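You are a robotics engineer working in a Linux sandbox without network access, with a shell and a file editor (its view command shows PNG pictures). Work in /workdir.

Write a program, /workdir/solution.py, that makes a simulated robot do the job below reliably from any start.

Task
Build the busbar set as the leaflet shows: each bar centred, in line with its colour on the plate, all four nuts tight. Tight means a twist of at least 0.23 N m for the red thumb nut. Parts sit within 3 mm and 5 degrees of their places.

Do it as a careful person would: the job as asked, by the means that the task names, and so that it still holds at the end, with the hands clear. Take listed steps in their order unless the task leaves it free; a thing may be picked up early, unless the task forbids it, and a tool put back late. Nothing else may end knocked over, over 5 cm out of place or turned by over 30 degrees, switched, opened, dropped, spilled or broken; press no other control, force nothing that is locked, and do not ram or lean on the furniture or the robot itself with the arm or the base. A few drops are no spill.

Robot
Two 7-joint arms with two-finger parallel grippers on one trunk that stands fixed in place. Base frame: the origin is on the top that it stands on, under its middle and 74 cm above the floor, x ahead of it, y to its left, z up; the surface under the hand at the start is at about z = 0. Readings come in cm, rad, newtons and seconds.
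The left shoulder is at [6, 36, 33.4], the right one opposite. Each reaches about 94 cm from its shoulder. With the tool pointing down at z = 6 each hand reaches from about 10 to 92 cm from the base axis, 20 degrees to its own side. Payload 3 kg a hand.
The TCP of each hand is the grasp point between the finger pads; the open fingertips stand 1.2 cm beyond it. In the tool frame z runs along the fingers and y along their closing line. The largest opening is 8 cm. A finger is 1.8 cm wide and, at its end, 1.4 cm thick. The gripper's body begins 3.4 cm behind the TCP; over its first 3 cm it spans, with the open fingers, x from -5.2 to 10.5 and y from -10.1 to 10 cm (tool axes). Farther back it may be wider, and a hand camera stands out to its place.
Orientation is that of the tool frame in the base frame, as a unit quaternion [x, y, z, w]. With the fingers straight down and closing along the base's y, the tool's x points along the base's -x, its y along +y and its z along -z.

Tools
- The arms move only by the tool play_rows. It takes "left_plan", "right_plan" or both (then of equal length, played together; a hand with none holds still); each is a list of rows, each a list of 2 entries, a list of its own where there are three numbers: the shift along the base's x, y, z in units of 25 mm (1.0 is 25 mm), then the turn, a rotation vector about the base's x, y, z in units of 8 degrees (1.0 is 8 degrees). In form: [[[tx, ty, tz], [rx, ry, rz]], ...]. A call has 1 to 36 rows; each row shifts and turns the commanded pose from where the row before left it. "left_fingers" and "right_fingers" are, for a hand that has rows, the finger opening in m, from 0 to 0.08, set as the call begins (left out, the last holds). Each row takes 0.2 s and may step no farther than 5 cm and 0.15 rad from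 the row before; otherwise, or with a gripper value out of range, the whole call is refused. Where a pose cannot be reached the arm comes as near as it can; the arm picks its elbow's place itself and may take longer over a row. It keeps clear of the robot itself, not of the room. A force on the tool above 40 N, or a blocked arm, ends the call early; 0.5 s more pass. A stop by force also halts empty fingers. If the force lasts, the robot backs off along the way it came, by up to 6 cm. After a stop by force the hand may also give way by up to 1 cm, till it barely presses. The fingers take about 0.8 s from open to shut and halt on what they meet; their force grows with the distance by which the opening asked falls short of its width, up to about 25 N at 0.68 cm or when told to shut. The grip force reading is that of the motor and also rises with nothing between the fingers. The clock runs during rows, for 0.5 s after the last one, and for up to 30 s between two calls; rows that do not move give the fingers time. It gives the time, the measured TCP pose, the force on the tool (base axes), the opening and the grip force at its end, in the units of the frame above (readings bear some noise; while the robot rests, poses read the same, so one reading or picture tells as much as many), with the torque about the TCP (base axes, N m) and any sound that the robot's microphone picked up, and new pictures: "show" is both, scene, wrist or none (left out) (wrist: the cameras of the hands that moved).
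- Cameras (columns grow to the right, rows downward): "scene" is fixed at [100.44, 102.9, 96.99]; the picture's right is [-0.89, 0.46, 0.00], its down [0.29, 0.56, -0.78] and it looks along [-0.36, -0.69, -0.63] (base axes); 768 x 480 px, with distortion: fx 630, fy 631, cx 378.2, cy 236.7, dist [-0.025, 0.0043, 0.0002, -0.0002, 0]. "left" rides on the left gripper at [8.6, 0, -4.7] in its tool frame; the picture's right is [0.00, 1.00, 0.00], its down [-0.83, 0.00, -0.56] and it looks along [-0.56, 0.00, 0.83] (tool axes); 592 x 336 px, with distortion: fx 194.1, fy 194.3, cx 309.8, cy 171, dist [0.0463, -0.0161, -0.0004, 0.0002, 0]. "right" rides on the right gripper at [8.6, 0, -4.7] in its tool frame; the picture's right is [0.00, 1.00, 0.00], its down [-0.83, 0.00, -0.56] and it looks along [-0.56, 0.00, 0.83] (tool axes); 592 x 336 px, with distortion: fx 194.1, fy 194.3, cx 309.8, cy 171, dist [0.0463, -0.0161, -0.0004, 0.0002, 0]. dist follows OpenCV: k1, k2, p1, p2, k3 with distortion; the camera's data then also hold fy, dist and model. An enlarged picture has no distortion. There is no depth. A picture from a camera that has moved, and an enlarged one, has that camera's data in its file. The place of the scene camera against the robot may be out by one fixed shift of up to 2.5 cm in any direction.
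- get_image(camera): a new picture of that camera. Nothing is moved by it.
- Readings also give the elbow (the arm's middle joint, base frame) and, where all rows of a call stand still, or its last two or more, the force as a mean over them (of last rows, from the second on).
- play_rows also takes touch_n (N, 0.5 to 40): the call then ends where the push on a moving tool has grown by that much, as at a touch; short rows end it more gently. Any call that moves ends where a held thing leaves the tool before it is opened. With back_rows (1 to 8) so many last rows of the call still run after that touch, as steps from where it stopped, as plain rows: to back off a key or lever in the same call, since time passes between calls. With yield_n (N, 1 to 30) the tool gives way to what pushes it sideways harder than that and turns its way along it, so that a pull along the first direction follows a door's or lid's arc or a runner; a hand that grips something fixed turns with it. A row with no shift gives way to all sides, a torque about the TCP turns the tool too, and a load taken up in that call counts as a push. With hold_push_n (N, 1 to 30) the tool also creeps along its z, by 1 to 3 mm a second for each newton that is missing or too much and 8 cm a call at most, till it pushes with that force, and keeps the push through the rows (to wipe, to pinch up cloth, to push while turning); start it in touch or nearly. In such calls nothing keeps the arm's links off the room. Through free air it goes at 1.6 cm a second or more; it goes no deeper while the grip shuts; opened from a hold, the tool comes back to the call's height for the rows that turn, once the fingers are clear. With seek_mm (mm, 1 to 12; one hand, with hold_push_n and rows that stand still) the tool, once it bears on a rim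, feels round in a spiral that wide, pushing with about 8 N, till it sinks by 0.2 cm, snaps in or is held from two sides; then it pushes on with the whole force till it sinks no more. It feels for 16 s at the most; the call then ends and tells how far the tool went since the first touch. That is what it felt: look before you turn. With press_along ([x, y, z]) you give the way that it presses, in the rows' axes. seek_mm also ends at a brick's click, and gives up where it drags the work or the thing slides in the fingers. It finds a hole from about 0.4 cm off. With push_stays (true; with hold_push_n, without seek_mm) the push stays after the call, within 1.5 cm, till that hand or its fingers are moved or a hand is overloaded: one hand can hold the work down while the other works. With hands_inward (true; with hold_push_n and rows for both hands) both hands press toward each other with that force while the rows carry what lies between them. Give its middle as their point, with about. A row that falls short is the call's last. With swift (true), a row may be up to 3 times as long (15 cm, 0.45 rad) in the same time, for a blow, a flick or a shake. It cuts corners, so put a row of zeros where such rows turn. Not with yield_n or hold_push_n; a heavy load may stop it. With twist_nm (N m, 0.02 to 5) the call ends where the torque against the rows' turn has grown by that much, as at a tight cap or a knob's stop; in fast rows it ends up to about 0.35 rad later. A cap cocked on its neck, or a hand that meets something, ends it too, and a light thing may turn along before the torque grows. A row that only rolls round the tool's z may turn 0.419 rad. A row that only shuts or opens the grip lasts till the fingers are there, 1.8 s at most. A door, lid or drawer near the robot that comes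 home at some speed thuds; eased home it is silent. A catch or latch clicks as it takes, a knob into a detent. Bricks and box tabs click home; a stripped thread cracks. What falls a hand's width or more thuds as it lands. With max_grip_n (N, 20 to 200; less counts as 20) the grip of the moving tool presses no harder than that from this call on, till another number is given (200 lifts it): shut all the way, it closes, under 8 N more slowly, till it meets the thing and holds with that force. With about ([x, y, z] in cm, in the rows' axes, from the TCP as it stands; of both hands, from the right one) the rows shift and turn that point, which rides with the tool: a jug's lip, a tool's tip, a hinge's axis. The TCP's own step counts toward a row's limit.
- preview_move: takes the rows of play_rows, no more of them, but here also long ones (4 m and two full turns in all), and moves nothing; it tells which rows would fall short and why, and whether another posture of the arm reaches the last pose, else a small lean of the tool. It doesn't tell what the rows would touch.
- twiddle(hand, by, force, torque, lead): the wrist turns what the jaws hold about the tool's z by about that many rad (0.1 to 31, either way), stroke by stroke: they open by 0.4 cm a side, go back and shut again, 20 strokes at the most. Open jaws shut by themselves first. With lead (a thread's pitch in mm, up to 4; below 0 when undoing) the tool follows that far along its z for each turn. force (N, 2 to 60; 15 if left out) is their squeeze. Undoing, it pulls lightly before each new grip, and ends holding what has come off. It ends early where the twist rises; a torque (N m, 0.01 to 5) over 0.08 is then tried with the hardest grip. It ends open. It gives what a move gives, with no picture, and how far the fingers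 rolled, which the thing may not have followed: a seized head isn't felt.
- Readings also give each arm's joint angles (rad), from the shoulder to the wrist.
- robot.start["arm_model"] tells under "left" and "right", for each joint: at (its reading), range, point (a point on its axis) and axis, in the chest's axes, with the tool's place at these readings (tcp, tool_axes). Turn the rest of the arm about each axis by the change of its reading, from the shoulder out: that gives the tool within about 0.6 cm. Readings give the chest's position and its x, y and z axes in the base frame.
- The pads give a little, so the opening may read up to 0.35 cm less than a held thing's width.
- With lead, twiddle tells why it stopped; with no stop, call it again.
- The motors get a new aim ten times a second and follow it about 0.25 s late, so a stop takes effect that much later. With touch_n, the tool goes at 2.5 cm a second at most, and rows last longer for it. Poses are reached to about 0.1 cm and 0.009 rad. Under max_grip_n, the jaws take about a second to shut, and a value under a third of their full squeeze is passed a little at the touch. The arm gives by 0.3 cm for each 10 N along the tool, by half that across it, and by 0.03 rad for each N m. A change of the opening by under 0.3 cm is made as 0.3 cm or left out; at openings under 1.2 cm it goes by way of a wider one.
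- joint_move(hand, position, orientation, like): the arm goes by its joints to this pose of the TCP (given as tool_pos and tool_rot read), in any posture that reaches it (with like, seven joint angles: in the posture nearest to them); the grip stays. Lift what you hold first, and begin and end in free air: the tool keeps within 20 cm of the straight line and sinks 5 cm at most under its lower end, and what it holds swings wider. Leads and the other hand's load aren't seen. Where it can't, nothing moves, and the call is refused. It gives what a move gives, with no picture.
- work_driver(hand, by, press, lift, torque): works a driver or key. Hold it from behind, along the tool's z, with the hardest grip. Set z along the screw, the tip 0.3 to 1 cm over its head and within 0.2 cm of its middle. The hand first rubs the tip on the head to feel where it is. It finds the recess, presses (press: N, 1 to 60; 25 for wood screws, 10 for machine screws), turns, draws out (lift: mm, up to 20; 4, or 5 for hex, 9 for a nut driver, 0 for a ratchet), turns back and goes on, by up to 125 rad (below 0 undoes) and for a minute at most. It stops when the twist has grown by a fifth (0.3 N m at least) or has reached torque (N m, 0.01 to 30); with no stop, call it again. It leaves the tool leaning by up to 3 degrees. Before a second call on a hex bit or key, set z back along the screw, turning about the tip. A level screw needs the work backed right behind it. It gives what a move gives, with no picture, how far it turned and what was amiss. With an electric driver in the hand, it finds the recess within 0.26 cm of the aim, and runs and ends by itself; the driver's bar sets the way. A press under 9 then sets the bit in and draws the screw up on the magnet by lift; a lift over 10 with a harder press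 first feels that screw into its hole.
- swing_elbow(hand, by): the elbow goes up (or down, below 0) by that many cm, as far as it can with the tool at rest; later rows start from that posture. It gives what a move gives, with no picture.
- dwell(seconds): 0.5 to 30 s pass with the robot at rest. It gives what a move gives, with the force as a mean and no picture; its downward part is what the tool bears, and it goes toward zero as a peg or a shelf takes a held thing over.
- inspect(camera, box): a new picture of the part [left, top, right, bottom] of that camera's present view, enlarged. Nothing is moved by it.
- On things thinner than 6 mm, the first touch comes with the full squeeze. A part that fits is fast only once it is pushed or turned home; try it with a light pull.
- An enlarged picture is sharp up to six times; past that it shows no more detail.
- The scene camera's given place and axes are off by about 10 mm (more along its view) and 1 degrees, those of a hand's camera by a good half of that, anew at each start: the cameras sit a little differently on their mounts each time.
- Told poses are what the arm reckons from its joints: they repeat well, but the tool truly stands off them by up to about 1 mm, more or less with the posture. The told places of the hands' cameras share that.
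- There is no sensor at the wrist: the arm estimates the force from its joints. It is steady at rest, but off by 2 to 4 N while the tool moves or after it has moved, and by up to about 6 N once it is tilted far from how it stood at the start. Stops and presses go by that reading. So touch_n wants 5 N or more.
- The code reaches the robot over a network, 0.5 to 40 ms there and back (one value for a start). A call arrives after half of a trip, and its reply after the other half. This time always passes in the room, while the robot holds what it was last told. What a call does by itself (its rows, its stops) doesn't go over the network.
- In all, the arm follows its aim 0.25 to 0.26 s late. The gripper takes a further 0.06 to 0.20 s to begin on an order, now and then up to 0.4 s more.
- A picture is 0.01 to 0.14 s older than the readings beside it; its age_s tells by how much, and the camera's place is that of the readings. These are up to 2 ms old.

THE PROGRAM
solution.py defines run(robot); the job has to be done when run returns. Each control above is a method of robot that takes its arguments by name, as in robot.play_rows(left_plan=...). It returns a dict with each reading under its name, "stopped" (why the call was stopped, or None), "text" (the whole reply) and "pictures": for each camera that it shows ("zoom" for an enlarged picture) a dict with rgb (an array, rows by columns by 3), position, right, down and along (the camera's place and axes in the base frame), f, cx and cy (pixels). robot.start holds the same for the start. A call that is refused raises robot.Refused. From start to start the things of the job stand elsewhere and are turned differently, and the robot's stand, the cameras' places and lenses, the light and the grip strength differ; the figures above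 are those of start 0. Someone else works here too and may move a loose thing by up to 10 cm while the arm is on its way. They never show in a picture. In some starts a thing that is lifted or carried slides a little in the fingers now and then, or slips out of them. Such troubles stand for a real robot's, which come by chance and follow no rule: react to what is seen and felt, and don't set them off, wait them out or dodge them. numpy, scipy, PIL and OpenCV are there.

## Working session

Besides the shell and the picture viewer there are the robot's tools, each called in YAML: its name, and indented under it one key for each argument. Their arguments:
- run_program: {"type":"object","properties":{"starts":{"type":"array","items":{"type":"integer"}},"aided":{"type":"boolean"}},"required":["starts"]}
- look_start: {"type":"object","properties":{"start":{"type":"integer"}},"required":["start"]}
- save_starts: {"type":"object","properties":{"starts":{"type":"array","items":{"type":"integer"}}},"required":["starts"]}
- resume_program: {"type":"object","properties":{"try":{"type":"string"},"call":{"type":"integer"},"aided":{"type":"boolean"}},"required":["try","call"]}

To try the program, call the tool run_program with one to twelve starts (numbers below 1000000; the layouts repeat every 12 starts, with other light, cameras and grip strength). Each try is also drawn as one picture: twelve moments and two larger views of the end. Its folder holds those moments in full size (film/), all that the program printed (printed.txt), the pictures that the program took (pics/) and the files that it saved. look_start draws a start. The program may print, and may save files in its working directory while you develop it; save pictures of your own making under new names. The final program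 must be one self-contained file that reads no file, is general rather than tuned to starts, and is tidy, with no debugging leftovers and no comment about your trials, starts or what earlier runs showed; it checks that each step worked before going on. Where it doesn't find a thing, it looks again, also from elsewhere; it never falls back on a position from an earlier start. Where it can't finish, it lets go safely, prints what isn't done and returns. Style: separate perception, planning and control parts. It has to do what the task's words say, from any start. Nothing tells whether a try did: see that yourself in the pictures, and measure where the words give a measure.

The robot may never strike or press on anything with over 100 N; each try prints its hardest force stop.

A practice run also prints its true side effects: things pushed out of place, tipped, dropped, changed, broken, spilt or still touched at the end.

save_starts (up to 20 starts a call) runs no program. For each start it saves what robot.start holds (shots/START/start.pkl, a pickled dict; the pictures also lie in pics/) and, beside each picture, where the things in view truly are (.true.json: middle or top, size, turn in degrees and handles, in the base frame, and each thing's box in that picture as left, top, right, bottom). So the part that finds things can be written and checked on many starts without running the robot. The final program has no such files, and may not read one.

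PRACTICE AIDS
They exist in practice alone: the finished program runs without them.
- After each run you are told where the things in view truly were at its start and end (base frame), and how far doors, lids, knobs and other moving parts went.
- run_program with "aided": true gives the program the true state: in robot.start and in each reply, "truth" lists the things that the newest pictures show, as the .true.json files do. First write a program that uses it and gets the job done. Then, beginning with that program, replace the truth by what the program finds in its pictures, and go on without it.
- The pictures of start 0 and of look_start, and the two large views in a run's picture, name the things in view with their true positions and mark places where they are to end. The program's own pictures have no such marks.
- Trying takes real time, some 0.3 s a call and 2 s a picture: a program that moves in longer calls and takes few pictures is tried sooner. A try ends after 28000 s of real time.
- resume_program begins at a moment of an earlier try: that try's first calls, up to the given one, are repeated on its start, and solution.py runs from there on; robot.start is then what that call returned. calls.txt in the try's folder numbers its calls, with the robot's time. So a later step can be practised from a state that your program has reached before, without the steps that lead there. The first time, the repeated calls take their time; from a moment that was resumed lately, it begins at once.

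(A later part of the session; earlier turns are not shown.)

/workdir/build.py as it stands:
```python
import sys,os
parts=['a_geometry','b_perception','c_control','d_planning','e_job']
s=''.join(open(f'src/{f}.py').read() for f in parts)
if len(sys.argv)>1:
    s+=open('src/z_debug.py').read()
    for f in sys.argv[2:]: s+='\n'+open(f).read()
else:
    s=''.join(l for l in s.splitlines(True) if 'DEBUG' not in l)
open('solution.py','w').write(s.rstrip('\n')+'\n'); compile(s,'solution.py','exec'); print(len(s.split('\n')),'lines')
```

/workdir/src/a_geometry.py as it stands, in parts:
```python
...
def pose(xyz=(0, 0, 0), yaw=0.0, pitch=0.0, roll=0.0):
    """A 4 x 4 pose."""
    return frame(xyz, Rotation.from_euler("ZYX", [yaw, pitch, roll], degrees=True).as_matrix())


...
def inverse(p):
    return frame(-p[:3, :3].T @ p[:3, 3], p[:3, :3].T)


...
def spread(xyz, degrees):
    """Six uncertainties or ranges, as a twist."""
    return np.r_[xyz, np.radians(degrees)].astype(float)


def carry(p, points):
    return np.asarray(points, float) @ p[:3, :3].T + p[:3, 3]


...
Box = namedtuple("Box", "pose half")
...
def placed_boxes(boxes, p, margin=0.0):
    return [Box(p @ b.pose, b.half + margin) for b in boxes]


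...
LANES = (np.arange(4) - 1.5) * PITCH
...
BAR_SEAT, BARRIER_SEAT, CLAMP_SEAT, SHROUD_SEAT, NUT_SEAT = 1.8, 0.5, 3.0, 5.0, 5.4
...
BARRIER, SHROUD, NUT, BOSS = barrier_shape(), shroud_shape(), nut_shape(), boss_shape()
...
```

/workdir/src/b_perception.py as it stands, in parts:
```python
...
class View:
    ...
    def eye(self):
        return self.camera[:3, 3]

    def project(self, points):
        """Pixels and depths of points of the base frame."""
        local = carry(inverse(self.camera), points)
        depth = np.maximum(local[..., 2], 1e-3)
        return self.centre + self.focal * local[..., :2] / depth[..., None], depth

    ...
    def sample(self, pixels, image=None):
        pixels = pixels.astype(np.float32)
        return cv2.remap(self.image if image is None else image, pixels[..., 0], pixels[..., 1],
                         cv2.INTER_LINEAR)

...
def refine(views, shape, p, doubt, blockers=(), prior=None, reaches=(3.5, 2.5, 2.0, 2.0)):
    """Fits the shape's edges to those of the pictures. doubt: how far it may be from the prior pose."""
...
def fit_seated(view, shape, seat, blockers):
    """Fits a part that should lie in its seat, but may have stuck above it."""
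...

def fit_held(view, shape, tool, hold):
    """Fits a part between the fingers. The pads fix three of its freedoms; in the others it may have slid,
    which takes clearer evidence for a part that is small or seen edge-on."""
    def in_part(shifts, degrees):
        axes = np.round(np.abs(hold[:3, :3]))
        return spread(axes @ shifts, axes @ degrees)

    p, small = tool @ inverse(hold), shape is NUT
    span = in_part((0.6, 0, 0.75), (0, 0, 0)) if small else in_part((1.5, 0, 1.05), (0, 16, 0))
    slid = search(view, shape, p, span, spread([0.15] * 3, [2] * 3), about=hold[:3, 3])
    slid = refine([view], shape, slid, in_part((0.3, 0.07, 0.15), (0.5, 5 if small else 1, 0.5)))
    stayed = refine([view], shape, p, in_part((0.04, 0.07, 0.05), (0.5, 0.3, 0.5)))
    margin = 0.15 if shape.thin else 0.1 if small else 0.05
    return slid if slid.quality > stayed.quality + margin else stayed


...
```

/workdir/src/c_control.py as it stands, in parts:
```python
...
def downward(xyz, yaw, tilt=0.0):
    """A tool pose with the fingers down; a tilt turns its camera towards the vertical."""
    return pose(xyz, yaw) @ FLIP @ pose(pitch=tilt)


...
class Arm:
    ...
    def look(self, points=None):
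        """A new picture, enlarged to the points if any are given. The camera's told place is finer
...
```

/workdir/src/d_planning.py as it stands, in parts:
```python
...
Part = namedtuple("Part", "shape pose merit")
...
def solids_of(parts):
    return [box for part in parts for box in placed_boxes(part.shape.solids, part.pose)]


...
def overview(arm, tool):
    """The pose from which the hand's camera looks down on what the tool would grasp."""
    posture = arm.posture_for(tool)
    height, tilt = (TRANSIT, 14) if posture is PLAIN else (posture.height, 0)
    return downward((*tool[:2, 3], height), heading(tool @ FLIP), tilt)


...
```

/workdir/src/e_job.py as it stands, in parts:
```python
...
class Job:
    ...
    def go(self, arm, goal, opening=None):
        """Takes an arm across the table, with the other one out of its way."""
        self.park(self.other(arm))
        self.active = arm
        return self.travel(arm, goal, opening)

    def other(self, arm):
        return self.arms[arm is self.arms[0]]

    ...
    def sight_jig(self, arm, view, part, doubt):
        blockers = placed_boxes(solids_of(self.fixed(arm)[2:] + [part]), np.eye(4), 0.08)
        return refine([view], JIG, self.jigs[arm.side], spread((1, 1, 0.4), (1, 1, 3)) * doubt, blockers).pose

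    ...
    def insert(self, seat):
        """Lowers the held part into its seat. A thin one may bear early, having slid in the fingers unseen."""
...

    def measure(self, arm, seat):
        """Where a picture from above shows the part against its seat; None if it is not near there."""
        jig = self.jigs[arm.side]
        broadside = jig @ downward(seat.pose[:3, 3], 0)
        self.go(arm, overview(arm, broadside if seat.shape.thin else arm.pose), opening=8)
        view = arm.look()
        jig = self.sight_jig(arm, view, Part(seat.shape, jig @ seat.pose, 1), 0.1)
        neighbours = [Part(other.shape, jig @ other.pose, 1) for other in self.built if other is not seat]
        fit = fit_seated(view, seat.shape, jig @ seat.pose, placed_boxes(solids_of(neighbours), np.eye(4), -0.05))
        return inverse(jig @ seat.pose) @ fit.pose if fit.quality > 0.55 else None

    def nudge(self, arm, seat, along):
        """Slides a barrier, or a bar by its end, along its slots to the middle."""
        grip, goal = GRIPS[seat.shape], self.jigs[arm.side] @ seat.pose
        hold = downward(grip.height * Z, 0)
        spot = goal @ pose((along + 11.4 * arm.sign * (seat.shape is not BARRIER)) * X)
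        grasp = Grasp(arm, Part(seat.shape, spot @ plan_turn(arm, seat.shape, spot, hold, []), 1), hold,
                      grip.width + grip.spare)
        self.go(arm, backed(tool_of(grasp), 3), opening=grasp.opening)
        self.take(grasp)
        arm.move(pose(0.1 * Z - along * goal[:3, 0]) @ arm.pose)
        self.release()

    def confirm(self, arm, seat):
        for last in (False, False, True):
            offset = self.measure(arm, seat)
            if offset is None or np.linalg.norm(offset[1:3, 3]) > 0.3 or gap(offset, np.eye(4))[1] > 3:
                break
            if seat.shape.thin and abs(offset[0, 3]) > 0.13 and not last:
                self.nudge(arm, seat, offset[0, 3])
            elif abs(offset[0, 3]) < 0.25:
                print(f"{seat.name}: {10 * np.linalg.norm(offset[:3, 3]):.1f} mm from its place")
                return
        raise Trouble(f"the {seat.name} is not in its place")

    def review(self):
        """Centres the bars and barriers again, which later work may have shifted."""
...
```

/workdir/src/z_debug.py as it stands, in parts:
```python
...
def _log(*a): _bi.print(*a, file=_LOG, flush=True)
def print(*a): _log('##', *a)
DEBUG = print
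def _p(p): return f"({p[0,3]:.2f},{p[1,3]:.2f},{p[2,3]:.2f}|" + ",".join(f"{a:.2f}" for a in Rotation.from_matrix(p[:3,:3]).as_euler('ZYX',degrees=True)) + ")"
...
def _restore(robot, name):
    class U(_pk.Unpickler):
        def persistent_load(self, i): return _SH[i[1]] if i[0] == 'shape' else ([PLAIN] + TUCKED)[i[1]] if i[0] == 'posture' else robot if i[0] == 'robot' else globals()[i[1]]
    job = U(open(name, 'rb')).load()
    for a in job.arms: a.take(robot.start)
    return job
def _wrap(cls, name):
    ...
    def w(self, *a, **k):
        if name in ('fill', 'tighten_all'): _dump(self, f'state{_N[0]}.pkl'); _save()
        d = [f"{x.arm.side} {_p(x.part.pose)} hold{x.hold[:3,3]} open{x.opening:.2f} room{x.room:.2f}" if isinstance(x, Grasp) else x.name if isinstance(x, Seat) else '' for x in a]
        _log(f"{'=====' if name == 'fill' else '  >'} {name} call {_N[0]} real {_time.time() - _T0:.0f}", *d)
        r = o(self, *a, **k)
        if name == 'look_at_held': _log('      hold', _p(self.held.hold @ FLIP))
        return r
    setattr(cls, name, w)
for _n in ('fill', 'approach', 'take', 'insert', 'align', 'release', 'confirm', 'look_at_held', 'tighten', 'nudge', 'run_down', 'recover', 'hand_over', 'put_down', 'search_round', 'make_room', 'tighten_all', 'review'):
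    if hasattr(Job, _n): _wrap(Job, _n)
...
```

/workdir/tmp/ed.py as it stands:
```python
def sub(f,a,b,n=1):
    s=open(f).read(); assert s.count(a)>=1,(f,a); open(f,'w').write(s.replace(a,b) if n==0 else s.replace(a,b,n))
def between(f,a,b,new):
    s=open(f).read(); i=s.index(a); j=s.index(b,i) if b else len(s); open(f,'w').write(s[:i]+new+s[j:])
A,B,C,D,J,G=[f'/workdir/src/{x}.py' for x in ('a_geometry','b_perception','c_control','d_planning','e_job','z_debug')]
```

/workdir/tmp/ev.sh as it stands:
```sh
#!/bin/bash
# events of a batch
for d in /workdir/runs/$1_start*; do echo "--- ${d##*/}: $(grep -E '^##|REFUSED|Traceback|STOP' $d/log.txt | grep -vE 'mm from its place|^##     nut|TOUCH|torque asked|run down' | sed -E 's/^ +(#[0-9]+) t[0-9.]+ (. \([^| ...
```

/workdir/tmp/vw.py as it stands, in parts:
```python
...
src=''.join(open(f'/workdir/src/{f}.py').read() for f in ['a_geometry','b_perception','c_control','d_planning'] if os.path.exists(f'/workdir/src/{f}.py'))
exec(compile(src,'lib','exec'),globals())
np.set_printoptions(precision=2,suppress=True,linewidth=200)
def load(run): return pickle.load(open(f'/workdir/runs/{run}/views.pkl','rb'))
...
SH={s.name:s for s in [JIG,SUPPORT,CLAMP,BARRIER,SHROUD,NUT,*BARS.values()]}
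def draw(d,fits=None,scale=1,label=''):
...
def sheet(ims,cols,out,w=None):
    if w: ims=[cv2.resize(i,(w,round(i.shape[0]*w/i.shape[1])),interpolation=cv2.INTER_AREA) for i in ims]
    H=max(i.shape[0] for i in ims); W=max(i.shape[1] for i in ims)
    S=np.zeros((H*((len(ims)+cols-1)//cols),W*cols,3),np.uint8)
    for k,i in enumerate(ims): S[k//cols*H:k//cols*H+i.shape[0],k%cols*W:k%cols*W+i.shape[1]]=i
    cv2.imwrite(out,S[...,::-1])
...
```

View /workdir/tmp/m.png

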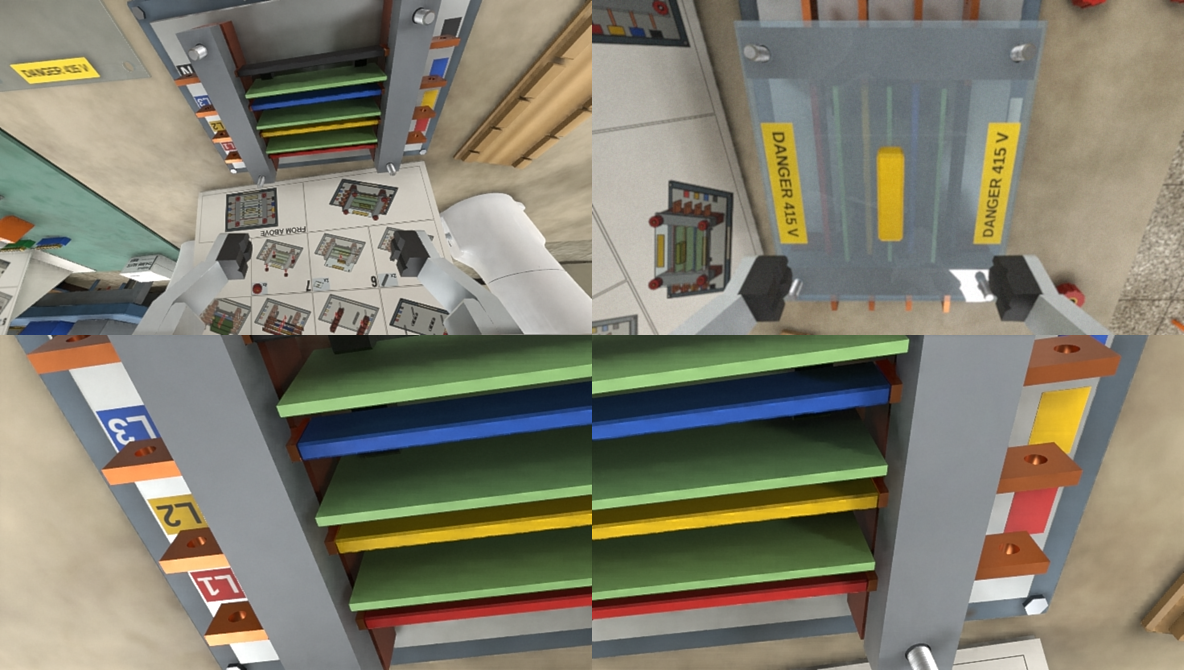

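```bash
cd /workdir && cat > tmp/e1.py <<'E'
from ed import *
between(J,'''    def measure(self''','''    def nudge(''','''    def measure(self, arm, seat):
        """Where pictures from above show the part against its seat; None if it is not near there.
        A thin part is seen broadside, with each of its ends enlarged."""
        shape, jig = seat.shape, self.jigs[arm.side]
        self.go(arm, overview(arm, jig @ downward(seat.pose[:3, 3], 0) if shape.thin else arm.pose), opening=8)
        view = arm.look()
        jig = self.sight_jig(arm, view, Part(shape, jig @ seat.pose, 1), 0.1)
        neighbours = [Part(other.shape, jig @ other.pose, 1) for other in self.built if other is not seat]
        blockers = placed_boxes(solids_of(neighbours), np.eye(4), -0.05)
        fit = fit_seated(view, shape, jig @ seat.pose, blockers)
        if shape.thin and fit.quality > 0.55:
            ends = [arm.look(carry(fit.pose, [shape.size * (end, 0, 0.7)])) for end in (-0.5, 0.5)]
            fit = fit_ends(ends, shape, fit.pose, blockers)
        return inverse(jig @ seat.pose) @ fit.pose if fit.quality > 0.55 else None

''')
sub(B,'''def fit_held(''','''def fit_ends(views, shape, p, blockers):
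    """Fits a thin part that may lie a little further along its length than the pose p has it."""
    fits = [refine(views, shape, p @ pose(along * X), spread((0.3, 0.05, 0.05), [0.5] * 3), blockers)
            for along in np.linspace(-0.36, 0.36, 7)]
    return max(fits, key=lambda fit: fit.quality)


def fit_held(''')
sub(J,"abs(offset[0, 3]) > 0.13","abs(offset[0, 3]) > 0.15")
sub(G,"""        if name == 'look_at_held':""","""        if name == 'measure' and r is not None: _log('      offset', _p(r))
        if name == 'look_at_held':""")
sub(G,"'tighten_all', 'review'","'tighten_all', 'review', 'measure'")
E
cd tmp && python3 e1.py && cd .. && cat > exp.py <<'E'
def _main(robot):
    job=_restore(robot,'/workdir/runs/039_start34/state317.pkl')
    job.review(); job.active=job.arms[1]; job.review()
    print('end')
E
python3 build.py debug exp.py
```

```text
1963 lines
```

resume_program:
  try: "039_start34"
  call: 317
  aided: true

```text
start 34: the program ran to its end; ended at 744 s after 113 calls; force stops 0; side effects: none; picture: runs/041_start34/film.png
truly, at the start (base frame, cm): brown support middle [63.3, -10.6, 1.3], turned 169.0 degrees; grey clamp middle [48.0, 25.7, 1.0], turned 168.0 degrees; brown support middle [57.4, -9.4, 1.3], turned 169.0 degrees; grey clamp middle [37.9, 23.7, 1.0], turned 172.0 degrees; red busbar middle [40.6, -41.1, 1.8], turned 66.0 degrees; yellow busbar middle [48.3, -44.6, 1.8], turned 66.0 degrees; blue busbar middle [36.8, -39.4, 1.8], turned 66.0 degrees; black busbar middle [44.4, -42.9, 1.8], turned 66.0 degrees; phase barrier middle [33.0, -37.6, 3.1], turned 66.0 degrees; phase barrier middle [29.1, -35.9, 3.1], turned 66.0 degrees; phase barrier middle [25.3, -34.1, 3.1], turned 66.0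 degrees; clear shroud middle [60.1, 18.6, 1.2], turned 79.0 degrees; red thumb nut middle [58.8, -26.3, 0.8], turned 77.0 degrees; red thumb nut middle [54.4, -23.9, 0.8], turned 82.0 degrees; red thumb nut middle [65.3, 2.4, 0.8], turned 87.0 degrees; red thumb nut middle [58.3, 3.1, 0.8], turned 79.0 degrees
truly, at the end (base frame, cm): brown support middle [43.1, 0.4, 2.6], turned -99.0 degrees; grey clamp middle [40.6, -16.4, 5.3], turned 82.0 degrees; brown support middle [40.6, -16.4, 2.6], turned 81.0 degrees; grey clamp middle [43.1, 0.4, 5.3], turned -98.0 degrees; red busbar middle [36.8, -7.2, 4.1], turned 81.0 degrees; yellow busbar middle [40.2, -7.8, 4.1], turned 81.0 degrees; blue busbar middle [43.5, -8.2, 4.1], turned -99.0 degrees; black busbar middle [46.9, -8.8, 4.1], turned 81.0 degrees; phase barrier middle [38.5, -7.5, 4.0], turned -99.0 degrees; phase barrier middle [41.8, -8.1, 4.0], turned -99.0 degrees; phase barrier middle [45.2, -8.7, 4.0], turned 81.0 degrees; clear shroud middle [60.1, 18.6, 1.2], turned 79.0 degrees; red thumb nut middle [58.8, -26.3, 0.8], turned 77.0 degrees; red thumb nut middle [54.4, -23.9, 0.8], turned 82.0 degrees; red thumb nut middle [65.3, 2.4, 0.8], turned 87.0 degrees; red thumb nut middle [58.3, 3.1, 0.8], turned 79.0 degrees
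## end
 real 108
```

```bash
cd /workdir && grep -E "offset|nudge|^##" runs/041_start34/log.txt | sed -E 's/ +/ /g; s/ mm.*//; s/ real.*//' | tr '\n' ';' | sed 's/; offset/\n/g'; echo; grep -E "fit (black bar|barrier)" runs/041_start34/log.txt | head -18 | sed -E 's/ +/ /g; s/ d\[.*//'
```

```text
 offset (0.10,-0.10,-0.07|-0.06,0.20,-0.26);## red bar: 1.6
 (0.03,-0.06,-0.07|0.10,-0.23,-0.16);## yellow bar: 1.0
 (0.06,-0.06,-0.07|0.01,-0.22,-0.17);## blue bar: 1.1
 (-0.14,0.26,0.62|-0.90,2.09,0.11)
 (0.10,-0.05,-0.16|0.00,0.03,-0.03);## barrier 1: 2.0
 (0.30,0.15,-0.10|0.24,-0.42,1.60); > nudge call 24
 (-0.06,0.15,-0.10|-0.05,0.01,2.01);## barrier 2: 1.9
 (0.53,0.05,0.12|0.10,-0.00,-0.42); > nudge call 39
 (-0.10,-0.01,-0.13|-0.12,-0.04,-0.08);## barrier 3: 1.7
 (0.11,-0.08,-0.04|-0.17,0.20,-0.20);## red bar: 1.4
 (0.05,-0.08,-0.07|0.02,-0.04,-0.07);## yellow bar: 1.1
 (0.12,-0.05,-0.03|-0.17,0.25,-0.08);## blue bar: 1.3
 (0.27,0.02,0.11|-0.43,1.04,-0.09); > nudge call 68
 (-0.24,0.01,0.04|-0.01,-0.46,-0.08); > nudge call 79
 (-0.06,-0.01,-0.01|-0.07,-0.24,-0.12);## black bar: 0.6
 (0.11,-0.05,-0.14|0.00,0.02,0.00);## barrier 1: 1.8
 (-0.16,0.13,-0.13|-0.06,0.16,1.97); > nudge call 98
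 (-0.03,-0.02,-0.13|-0.23,-0.01,-0.05);## barrier 2: 1.4
 (-0.11,-0.01,-0.12|-0.16,0.01,-0.09);## barrier 3: 1.6;## end;
 fit black bar (46.88,-9.01,3.02|81.55,-0.00,-0.08) q0.77 c0.84 s0.79 e[0.03 0.03 0.06]
 fit black bar (46.65,-8.68,3.71|80.65,2.08,-0.14) q0.85 c0.80 s0.81 e[0.02 0.02 0.04]
 fit black bar (46.62,-8.99,3.75|80.61,2.07,-0.18) q0.70 c0.71 s0.11 e[0.06 0.01 0.01]
 fit black bar (46.66,-8.84,3.70|80.59,2.18,0.04) q0.82 c0.83 s0.13 e[0.01 0.01 0.02]
 fit black bar (46.66,-8.84,3.70|80.59,2.16,0.03) q0.83 c0.83 s0.13 e[0.01 0.01 0.01]
 fit black bar (46.69,-8.62,3.71|80.46,2.39,-0.12) q0.78 c0.99 s0.15 e[0.01 0.01 0.01]
 fit black bar (46.71,-8.61,3.67|80.53,2.26,-0.09) q0.80 c0.96 s0.15 e[0.01 0.01 0.01]
 fit black bar (46.72,-8.46,3.72|80.58,2.21,-0.12) q0.77 c0.99 s0.15 e[0.01 0.01 0.01]
 fit black bar (46.75,-8.34,3.69|80.64,2.07,-0.32) q0.77 c1.00 s0.11 e[0.03 0.01 0.02]
 fit barrier (38.44,-7.41,1.68|81.36,0.08,0.40) q0.97 c0.79 s1.00 e[0.02 0.02 0.05]
 fit barrier (38.24,-7.16,2.21|81.34,0.10,0.58) q0.94 c0.78 s1.00 e[0.03 0.02 0.05]
 fit barrier (38.45,-7.77,1.72|81.39,0.16,-0.21) q0.82 c0.92 s0.47 e[0.01 0.01 0.02]
 fit barrier (38.46,-7.65,1.73|81.37,0.16,-0.18) q0.84 c0.91 s0.47 e[0.01 0.01 0.02]
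 fit barrier (38.49,-7.49,1.72|81.58,-0.25,-0.19) q0.81 c0.92 s0.47 e[0.01 0.01 0.02]
 fit barrier (38.53,-7.42,1.63|81.42,0.11,-0.09) q0.94 c0.91 s0.47 e[0.01 0.01 0.01]
 fit barrier (38.48,-7.34,1.81|81.35,0.21,-0.29) q0.88 c0.92 s0.47 e[0.01 0.01 0.02]
 fit barrier (38.55,-7.20,1.67|81.52,-0.14,-0.15) q0.79 c0.91 s0.47 e[0.01 0.01 0.02]
 fit barrier (38.56,-7.05,1.71|81.39,0.13,-0.15) q0.82 c0.92 s0.47 e[0.01 0.01 0.02]
```

```bash
cd /workdir && cat > tmp/en.py <<'E'
import sys; sys.path.insert(0,'/workdir/tmp')
from vw import *
def cases(run):
    V=load(run); out=[]
    for n,x in enumerate(V[:-2]):
        if x['by']=='measure' and x['f']<200 and V[n+1]['f']>600 and V[n+2]['f']>600:
            jig=x['fits'][0]['pose']; f=(x['fits'][1:]+V[n+1]['fits'])[0]; s=SH[f['shape']]; u=(inverse(jig)@f['pose'])[0,3]
            xs=np.array([-3.4,0,3.4]) if s is BARRIER else LANES
            seat=jig@pose((xs[np.abs(xs-u).argmin()],0,BARRIER_SEAT if s is BARRIER else BAR_SEAT),90)
            out.append((n,s,seat,V[n+1],V[n+2],[Box(*b) for b in f['blockers']]))
    return out
if __name__=='__main__':
    C=cases(sys.argv[1]); ims=[]
    for k in map(int,sys.argv[2:]):
        n,s,seat,a,b,bl=C[k]
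        ims+=[draw(d,[dict(shape=s.name,pose=seat,blockers=bl)],1,str(n)) for d in (a,b)]
    sheet(ims,2,'/workdir/tmp/m.png')
E
python3 tmp/en.py 041_start34 3 5 0
```

```text
(no output)
```

View /workdir/tmp/m.png

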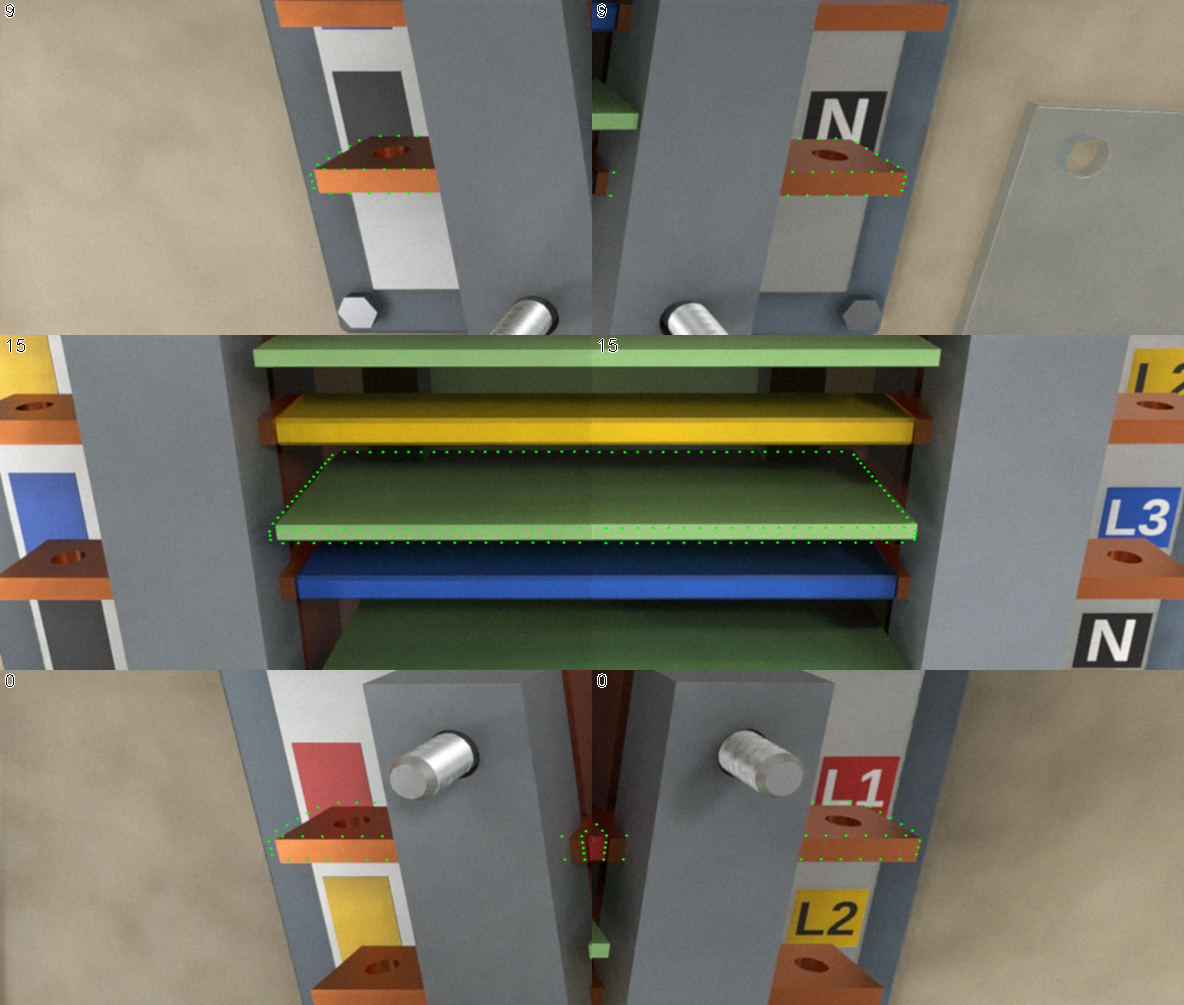

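```bash
cd /workdir && cat > tmp/e1.py <<'E'
from ed import *
between(B,'def fit_ends(','def fit_held(','''def end_shift(view, shape, seat, side):
    """How far along its x one end of a thin part's top face lies from where its seat has it."""
    steps = side * np.arange(-1.3, 1.3, 0.02)
    spots = [[shape.size * (side / 2, across, 1) + step * X for across in (-0.15, 0, 0.15)] for step in steps]
    profile = view.sample(view.project(carry(seat, spots))[0]).mean(1)
    change = np.linalg.norm(profile[4:] - profile[:-4], axis=1)
    first = np.argmax(change > 0.3 * change.max())
    return steps[2 + first + change[first:first + 8].argmax()]


def fit_slotted(views, shape, seat, blockers):
    """Fits a thin part that stands in the slots of its seat to close pictures of its two ends."""
    along = np.mean([end_shift(view, shape, seat, side) for view, side in zip(views, (-1, 1))])
    return refine(views, shape, seat @ pose(along * X), spread((0.003, 0.05, 0.1), (1, 0.2, 0.2)), blockers,
                  reaches=(5, 4, 3, 2, 2))


''')
between(J,'''        fit = fit_seated(view, shape, jig @ seat.pose, blockers)''','''        return inverse(jig @ seat.pose) @ fit.pose''','''        if shape.thin:
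            ends = [arm.look(carry(jig @ seat.pose, [shape.size * (end, 0, 1)])) for end in (-0.5, 0.5)]
            fit = fit_slotted(ends, shape, jig @ seat.pose, blockers)
        else:
            fit = fit_seated(view, shape, jig @ seat.pose, blockers)
''')
E
cd tmp && python3 e1.py && cd .. && cat > tmp/en2.py <<'E'
from en import *
for run in sys.argv[1:]:
  for n,s,seat,a,b,bl in cases(run):
    vs=[view(a),view(b)]
    r=[fit_slotted(vs,s,seat@d,bl) for d in (pose(),pose((.7,0,0)),pose((0,.08,0)),pose((0,0,-.8)),pose((0,0,-.4),0,2.7 if s is not BARRIER else 5),pose((0,-1,0)))]
    print(n,s.name,np.round([end_shift(v,s,seat,k) for v,k in zip(vs,(-1,1))],2),P(inverse(seat)@r[0].pose),[round(float(f.quality),2) for f in r],round((inverse(seat)@r[1].pose)[0,3],2))
E
cd tmp && python3 en2.py 041_start34
```

```text
0 red bar [0.12 0.02] (0.07,-0.09,-0.08|0.04,-0.04,-0.04) [0.91, 0.91, 0.86, 0.42, 0.64, 0.52] 0.07
3 yellow bar [0.1  0.02] (0.06,-0.06,-0.07|0.03,-0.04,-0.17) [0.83, 0.83, 0.75, 0.51, 0.74, 0.65] 0.06
6 blue bar [0.14 0.04] (0.09,-0.06,-0.07|-0.08,0.00,-0.18) [0.73, 0.73, 0.97, 0.44, 0.85, 0.44] 0.09
9 black bar [0.08 0.02] (0.05,-0.03,-0.04|-0.02,-0.04,-0.28) [0.98, 0.98, 0.98, 0.57, 0.57, 0.48] 0.05
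12 barrier [0.16 0.04] (0.10,-0.05,-0.16|-0.01,0.08,-0.05) [0.95, 0.95, 0.87, 0.72, 0.43, 0.64] 0.1
15 barrier [0.12 0.02] (0.07,-0.00,-0.13|0.06,0.02,-0.12) [0.96, 0.96, 0.85, 0.62, 0.54, 0.57] 0.07
18 barrier [-0.12 -0.22] (-0.17,-0.04,-0.14|-0.02,0.02,-0.11) [0.99, 0.99, 0.89, 0.75, 0.55, 0.62] -0.17
21 barrier [0.48 0.38] (0.43,-0.03,-0.13|0.10,0.08,-0.14) [0.95, 0.95, 0.94, 0.77, 0.45, 0.66] 0.43
24 barrier [-0.06 -0.16] (-0.11,-0.02,-0.13|-0.14,0.07,-0.10) [0.96, 0.96, 0.96, 0.66, 0.43, 0.59] -0.11
27 red bar [0.1  0.04] (0.07,-0.08,-0.07|-0.05,-0.07,0.16) [0.96, 0.96, 0.96, 0.44, 0.59, 0.36] 0.07
30 yellow bar [0.08 0.02] (0.05,-0.07,-0.07|0.02,-0.04,0.01) [0.95, 0.95, 0.93, 0.32, 0.63, 0.46] 0.05
33 blue bar [0.1  0.06] (0.08,-0.06,-0.04|-0.05,-0.06,-0.12) [0.91, 0.91, 0.92, 0.62, 0.45, 0.3] 0.08
36 black bar [0.06 0.04] (0.05,-0.04,-0.02|-0.02,-0.01,-0.14) [0.68, 0.68, 0.74, 0.48, 0.68, 0.21] 0.05
39 black bar [-0.22 -0.26] (-0.24,-0.02,-0.03|-0.18,-0.01,-0.14) [0.81, 0.81, 0.81, 0.38, 0.64, 0.37] -0.24
42 black bar [-0.02 -0.04] (-0.03,-0.01,-0.02|-0.15,-0.03,-0.15) [0.68, 0.68, 0.78, 0.37, 0.49, 0.41] -0.03
45 barrier [0.16 0.06] (0.11,-0.05,-0.14|0.01,0.01,-0.04) [0.95, 0.95, 0.79, 0.71, 0.42, 0.54] 0.11
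48 barrier [-0.1 -0.2] (-0.15,-0.03,-0.13|0.03,-0.04,-0.06) [0.95, 0.95, 0.88, 0.68, 0.49, 0.52] -0.15
51 barrier [ 0.02 -0.08] (-0.03,-0.02,-0.13|-0.22,-0.00,-0.07) [0.95, 0.95, 0.88, 0.69, 0.45, 0.53] -0.03
54 barrier [-0.06 -0.16] (-0.11,-0.01,-0.12|-0.15,-0.01,-0.11) [0.95, 0.95, 0.95, 0.66, 0.45, 0.54] -0.11
```

```bash
cd /workdir && cat > tmp/e1.py <<'E'
from ed import *
between(B,'def fit_slotted(','def fit_held(','''def fit_slotted(view, ends, shape, seat, blockers):
    """Fits a thin part that should stand in the slots of its seat, by close pictures of its two ends.
    One that has stuck above them looks too long."""
    shifts = [end_shift(end, shape, seat, side) for end, side in zip(ends, (-1, 1))]
    fit = refine([view], shape, seat @ pose(np.mean(shifts) * X), spread((0.003, 0.03, 0.03), [0.2] * 3), blockers)
    return fit if np.ptp(shifts) < 0.3 else fit._replace(quality=0.0)


''')
sub(J,"fit_slotted(ends,","fit_slotted(view, ends,")
sub(J,"@ fit.pose if fit.quality > 0.55 else None","@ fit.pose if fit.quality > 0.5 and fit.colour > 0.25 else None")
E
cd tmp && python3 e1.py && cd .. && cat > tmp/en2.py <<'E'
from en import *
for run in sys.argv[1:]:
  V=load(run)
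  for n,s,seat,a,b,bl in cases(run)[::2]:
    vs=[view(a),view(b)]
    r=[fit_slotted(view(V[n]),vs,s,seat@d,bl) for d in (pose(),pose((.7,0,0)),pose((0,.08,0)),pose((0,0,-.8)),pose((0,0,-.4),0,2.7 if s is not BARRIER else 5),pose((0,-1,0)))]
    print(n,s.name,P(inverse(seat)@r[0].pose),[f'{f.quality:.2f}/{f.colour:.1f}' for f in r])
E
cd tmp && python3 en2.py 041_start34; cd ..; for f in runs/0[23][0-9]_*/log.txt; do grep -A2 "view.*measure" $f | grep -E "fit (support|clamp|shroud)"; done | awk '{k=$2; q=substr($4,2); c=substr($5,2); if(!(k in mq)||q<mq[k])mq[k]=q; if(!(k in mc)||c<mc[k])mc[k]=c} END{for(k in mq) print k,mq[k],mc[k]}'
```

```text
0 red bar (0.07,-0.03,0.00|0.01,-0.10,-0.06) ['0.84/0.8', '0.84/0.8', '0.85/0.8', '0.26/0.8', '0.51/0.8', '0.00/0.3']
6 blue bar (0.09,0.01,-0.01|-0.05,-0.08,0.01) ['0.63/0.8', '0.63/0.8', '0.65/0.7', '0.00/0.5', '0.35/0.6', '0.00/0.3']
12 barrier (0.10,0.03,-0.03|0.01,0.00,0.08) ['0.89/0.8', '0.89/0.8', '0.96/0.8', '0.00/0.8', '0.00/0.8', '0.00/0.6']
18 barrier (-0.17,0.03,-0.03|-0.04,-0.02,0.06) ['0.72/0.9', '0.72/0.9', '0.94/0.8', '0.69/0.8', '0.54/0.8', '0.00/0.6']
24 barrier (-0.11,0.04,-0.03|-0.04,-0.03,0.02) ['0.82/0.8', '0.82/0.8', '0.88/0.8', '0.00/0.7', '0.57/0.8', '0.00/0.6']
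30 yellow bar (0.05,-0.02,0.00|0.01,-0.01,0.06) ['0.71/0.9', '0.71/0.9', '0.71/0.9', '0.00/0.6', '0.43/0.7', '0.00/0.5']
36 black bar (0.05,0.00,0.01|-0.01,0.00,-0.01) ['0.70/0.9', '0.70/0.9', '0.71/0.8', '0.00/0.7', '0.00/0.8', '0.00/0.3']
42 black bar (-0.03,0.01,-0.01|-0.07,0.10,0.01) ['0.78/0.8', '0.78/0.8', '0.76/0.8', '0.00/0.7', '0.00/0.8', '0.00/0.3']
48 barrier (-0.15,0.03,-0.02|-0.05,-0.03,0.05) ['0.70/0.8', '0.70/0.8', '0.81/0.8', '0.00/0.8', '0.66/0.8', '0.00/0.6']
54 barrier (-0.11,0.04,-0.03|-0.08,-0.05,0.03) ['0.77/0.8', '0.77/0.8', '0.91/0.8', '0.00/0.7', '0.58/0.8', '0.00/0.6']
shroud 0.95 1.00
support 0.75 0.93
clamp 0.68 1.00
```

```bash
cd /workdir && cat > tmp/e1.py <<'E'
from ed import *
sub(B,"spread((0.003, 0.03, 0.03), [0.2] * 3), blockers)\n    return fit if np.ptp(shifts) < 0.3","spread((0.003, 0.08, 0.1), [0.3] * 3), blockers)\n    DEBUG('   ends', np.round(shifts, 2), round(fit.quality, 2), round(fit.colour, 2))\n    return fit if -0.35 < shifts[1] - shifts[0] < 0.17")
sub('/workdir/tmp/vw.py',"exec(compile","DEBUG=lambda *a:None\nexec(compile")
sub('/workdir/tmp/ev.sh',"|run down'","|run down|   ends|it sank and bears|: bears'")
E
cd tmp && python3 e1.py && python3 en2.py 041_start34 | cut -c1-150; cd .. && python3 build.py debug
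```

```text
0 red bar (0.07,-0.07,-0.07|-0.07,0.15,-0.15) ['0.84/0.8', '0.84/0.8', '0.84/0.8', '0.00/0.8', '0.71/0.8', '0.00/0.2']
6 blue bar (0.09,0.00,-0.02|-0.06,-0.13,0.03) ['0.63/0.8', '0.63/0.8', '0.67/0.8', '0.00/0.7', '0.00/0.7', '0.00/0.2']
12 barrier (0.10,0.04,-0.12|-0.03,-0.04,0.42) ['0.97/0.8', '0.97/0.8', '0.96/0.8', '0.00/0.8', '0.00/0.8', '0.00/0.5']
18 barrier (-0.17,0.04,-0.12|0.00,-0.03,0.42) ['0.96/0.8', '0.96/0.8', '0.95/0.8', '0.00/0.8', '0.58/0.8', '0.00/0.6']
24 barrier (-0.11,0.05,-0.09|-0.04,-0.10,0.32) ['0.90/0.8', '0.90/0.8', '0.93/0.8', '0.00/0.7', '0.56/0.8', '0.00/0.6']
30 yellow bar (0.05,-0.03,-0.01|-0.01,0.02,0.06) ['0.72/0.9', '0.72/0.9', '0.71/0.9', '0.00/0.7', '0.00/0.8', '0.00/0.5']
36 black bar (0.05,0.03,0.07|0.06,-0.15,-0.02) ['0.72/0.8', '0.72/0.8', '0.72/0.9', '0.00/0.7', '0.00/0.8', '0.00/0.3']
42 black bar (-0.03,-0.01,-0.05|-0.14,0.21,0.05) ['0.79/0.8', '0.79/0.8', '0.80/0.8', '0.00/0.8', '0.00/0.8', '0.00/0.2']
48 barrier (-0.15,0.04,-0.10|-0.06,-0.12,0.39) ['0.87/0.8', '0.87/0.8', '0.92/0.8', '0.00/0.8', '0.63/0.8', '0.00/0.6']
54 barrier (-0.11,0.06,-0.08|-0.11,-0.12,0.39) ['0.93/0.8', '0.93/0.8', '0.93/0.8', '0.00/0.7', '0.58/0.8', '0.00/0.6']
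1971 lines
```

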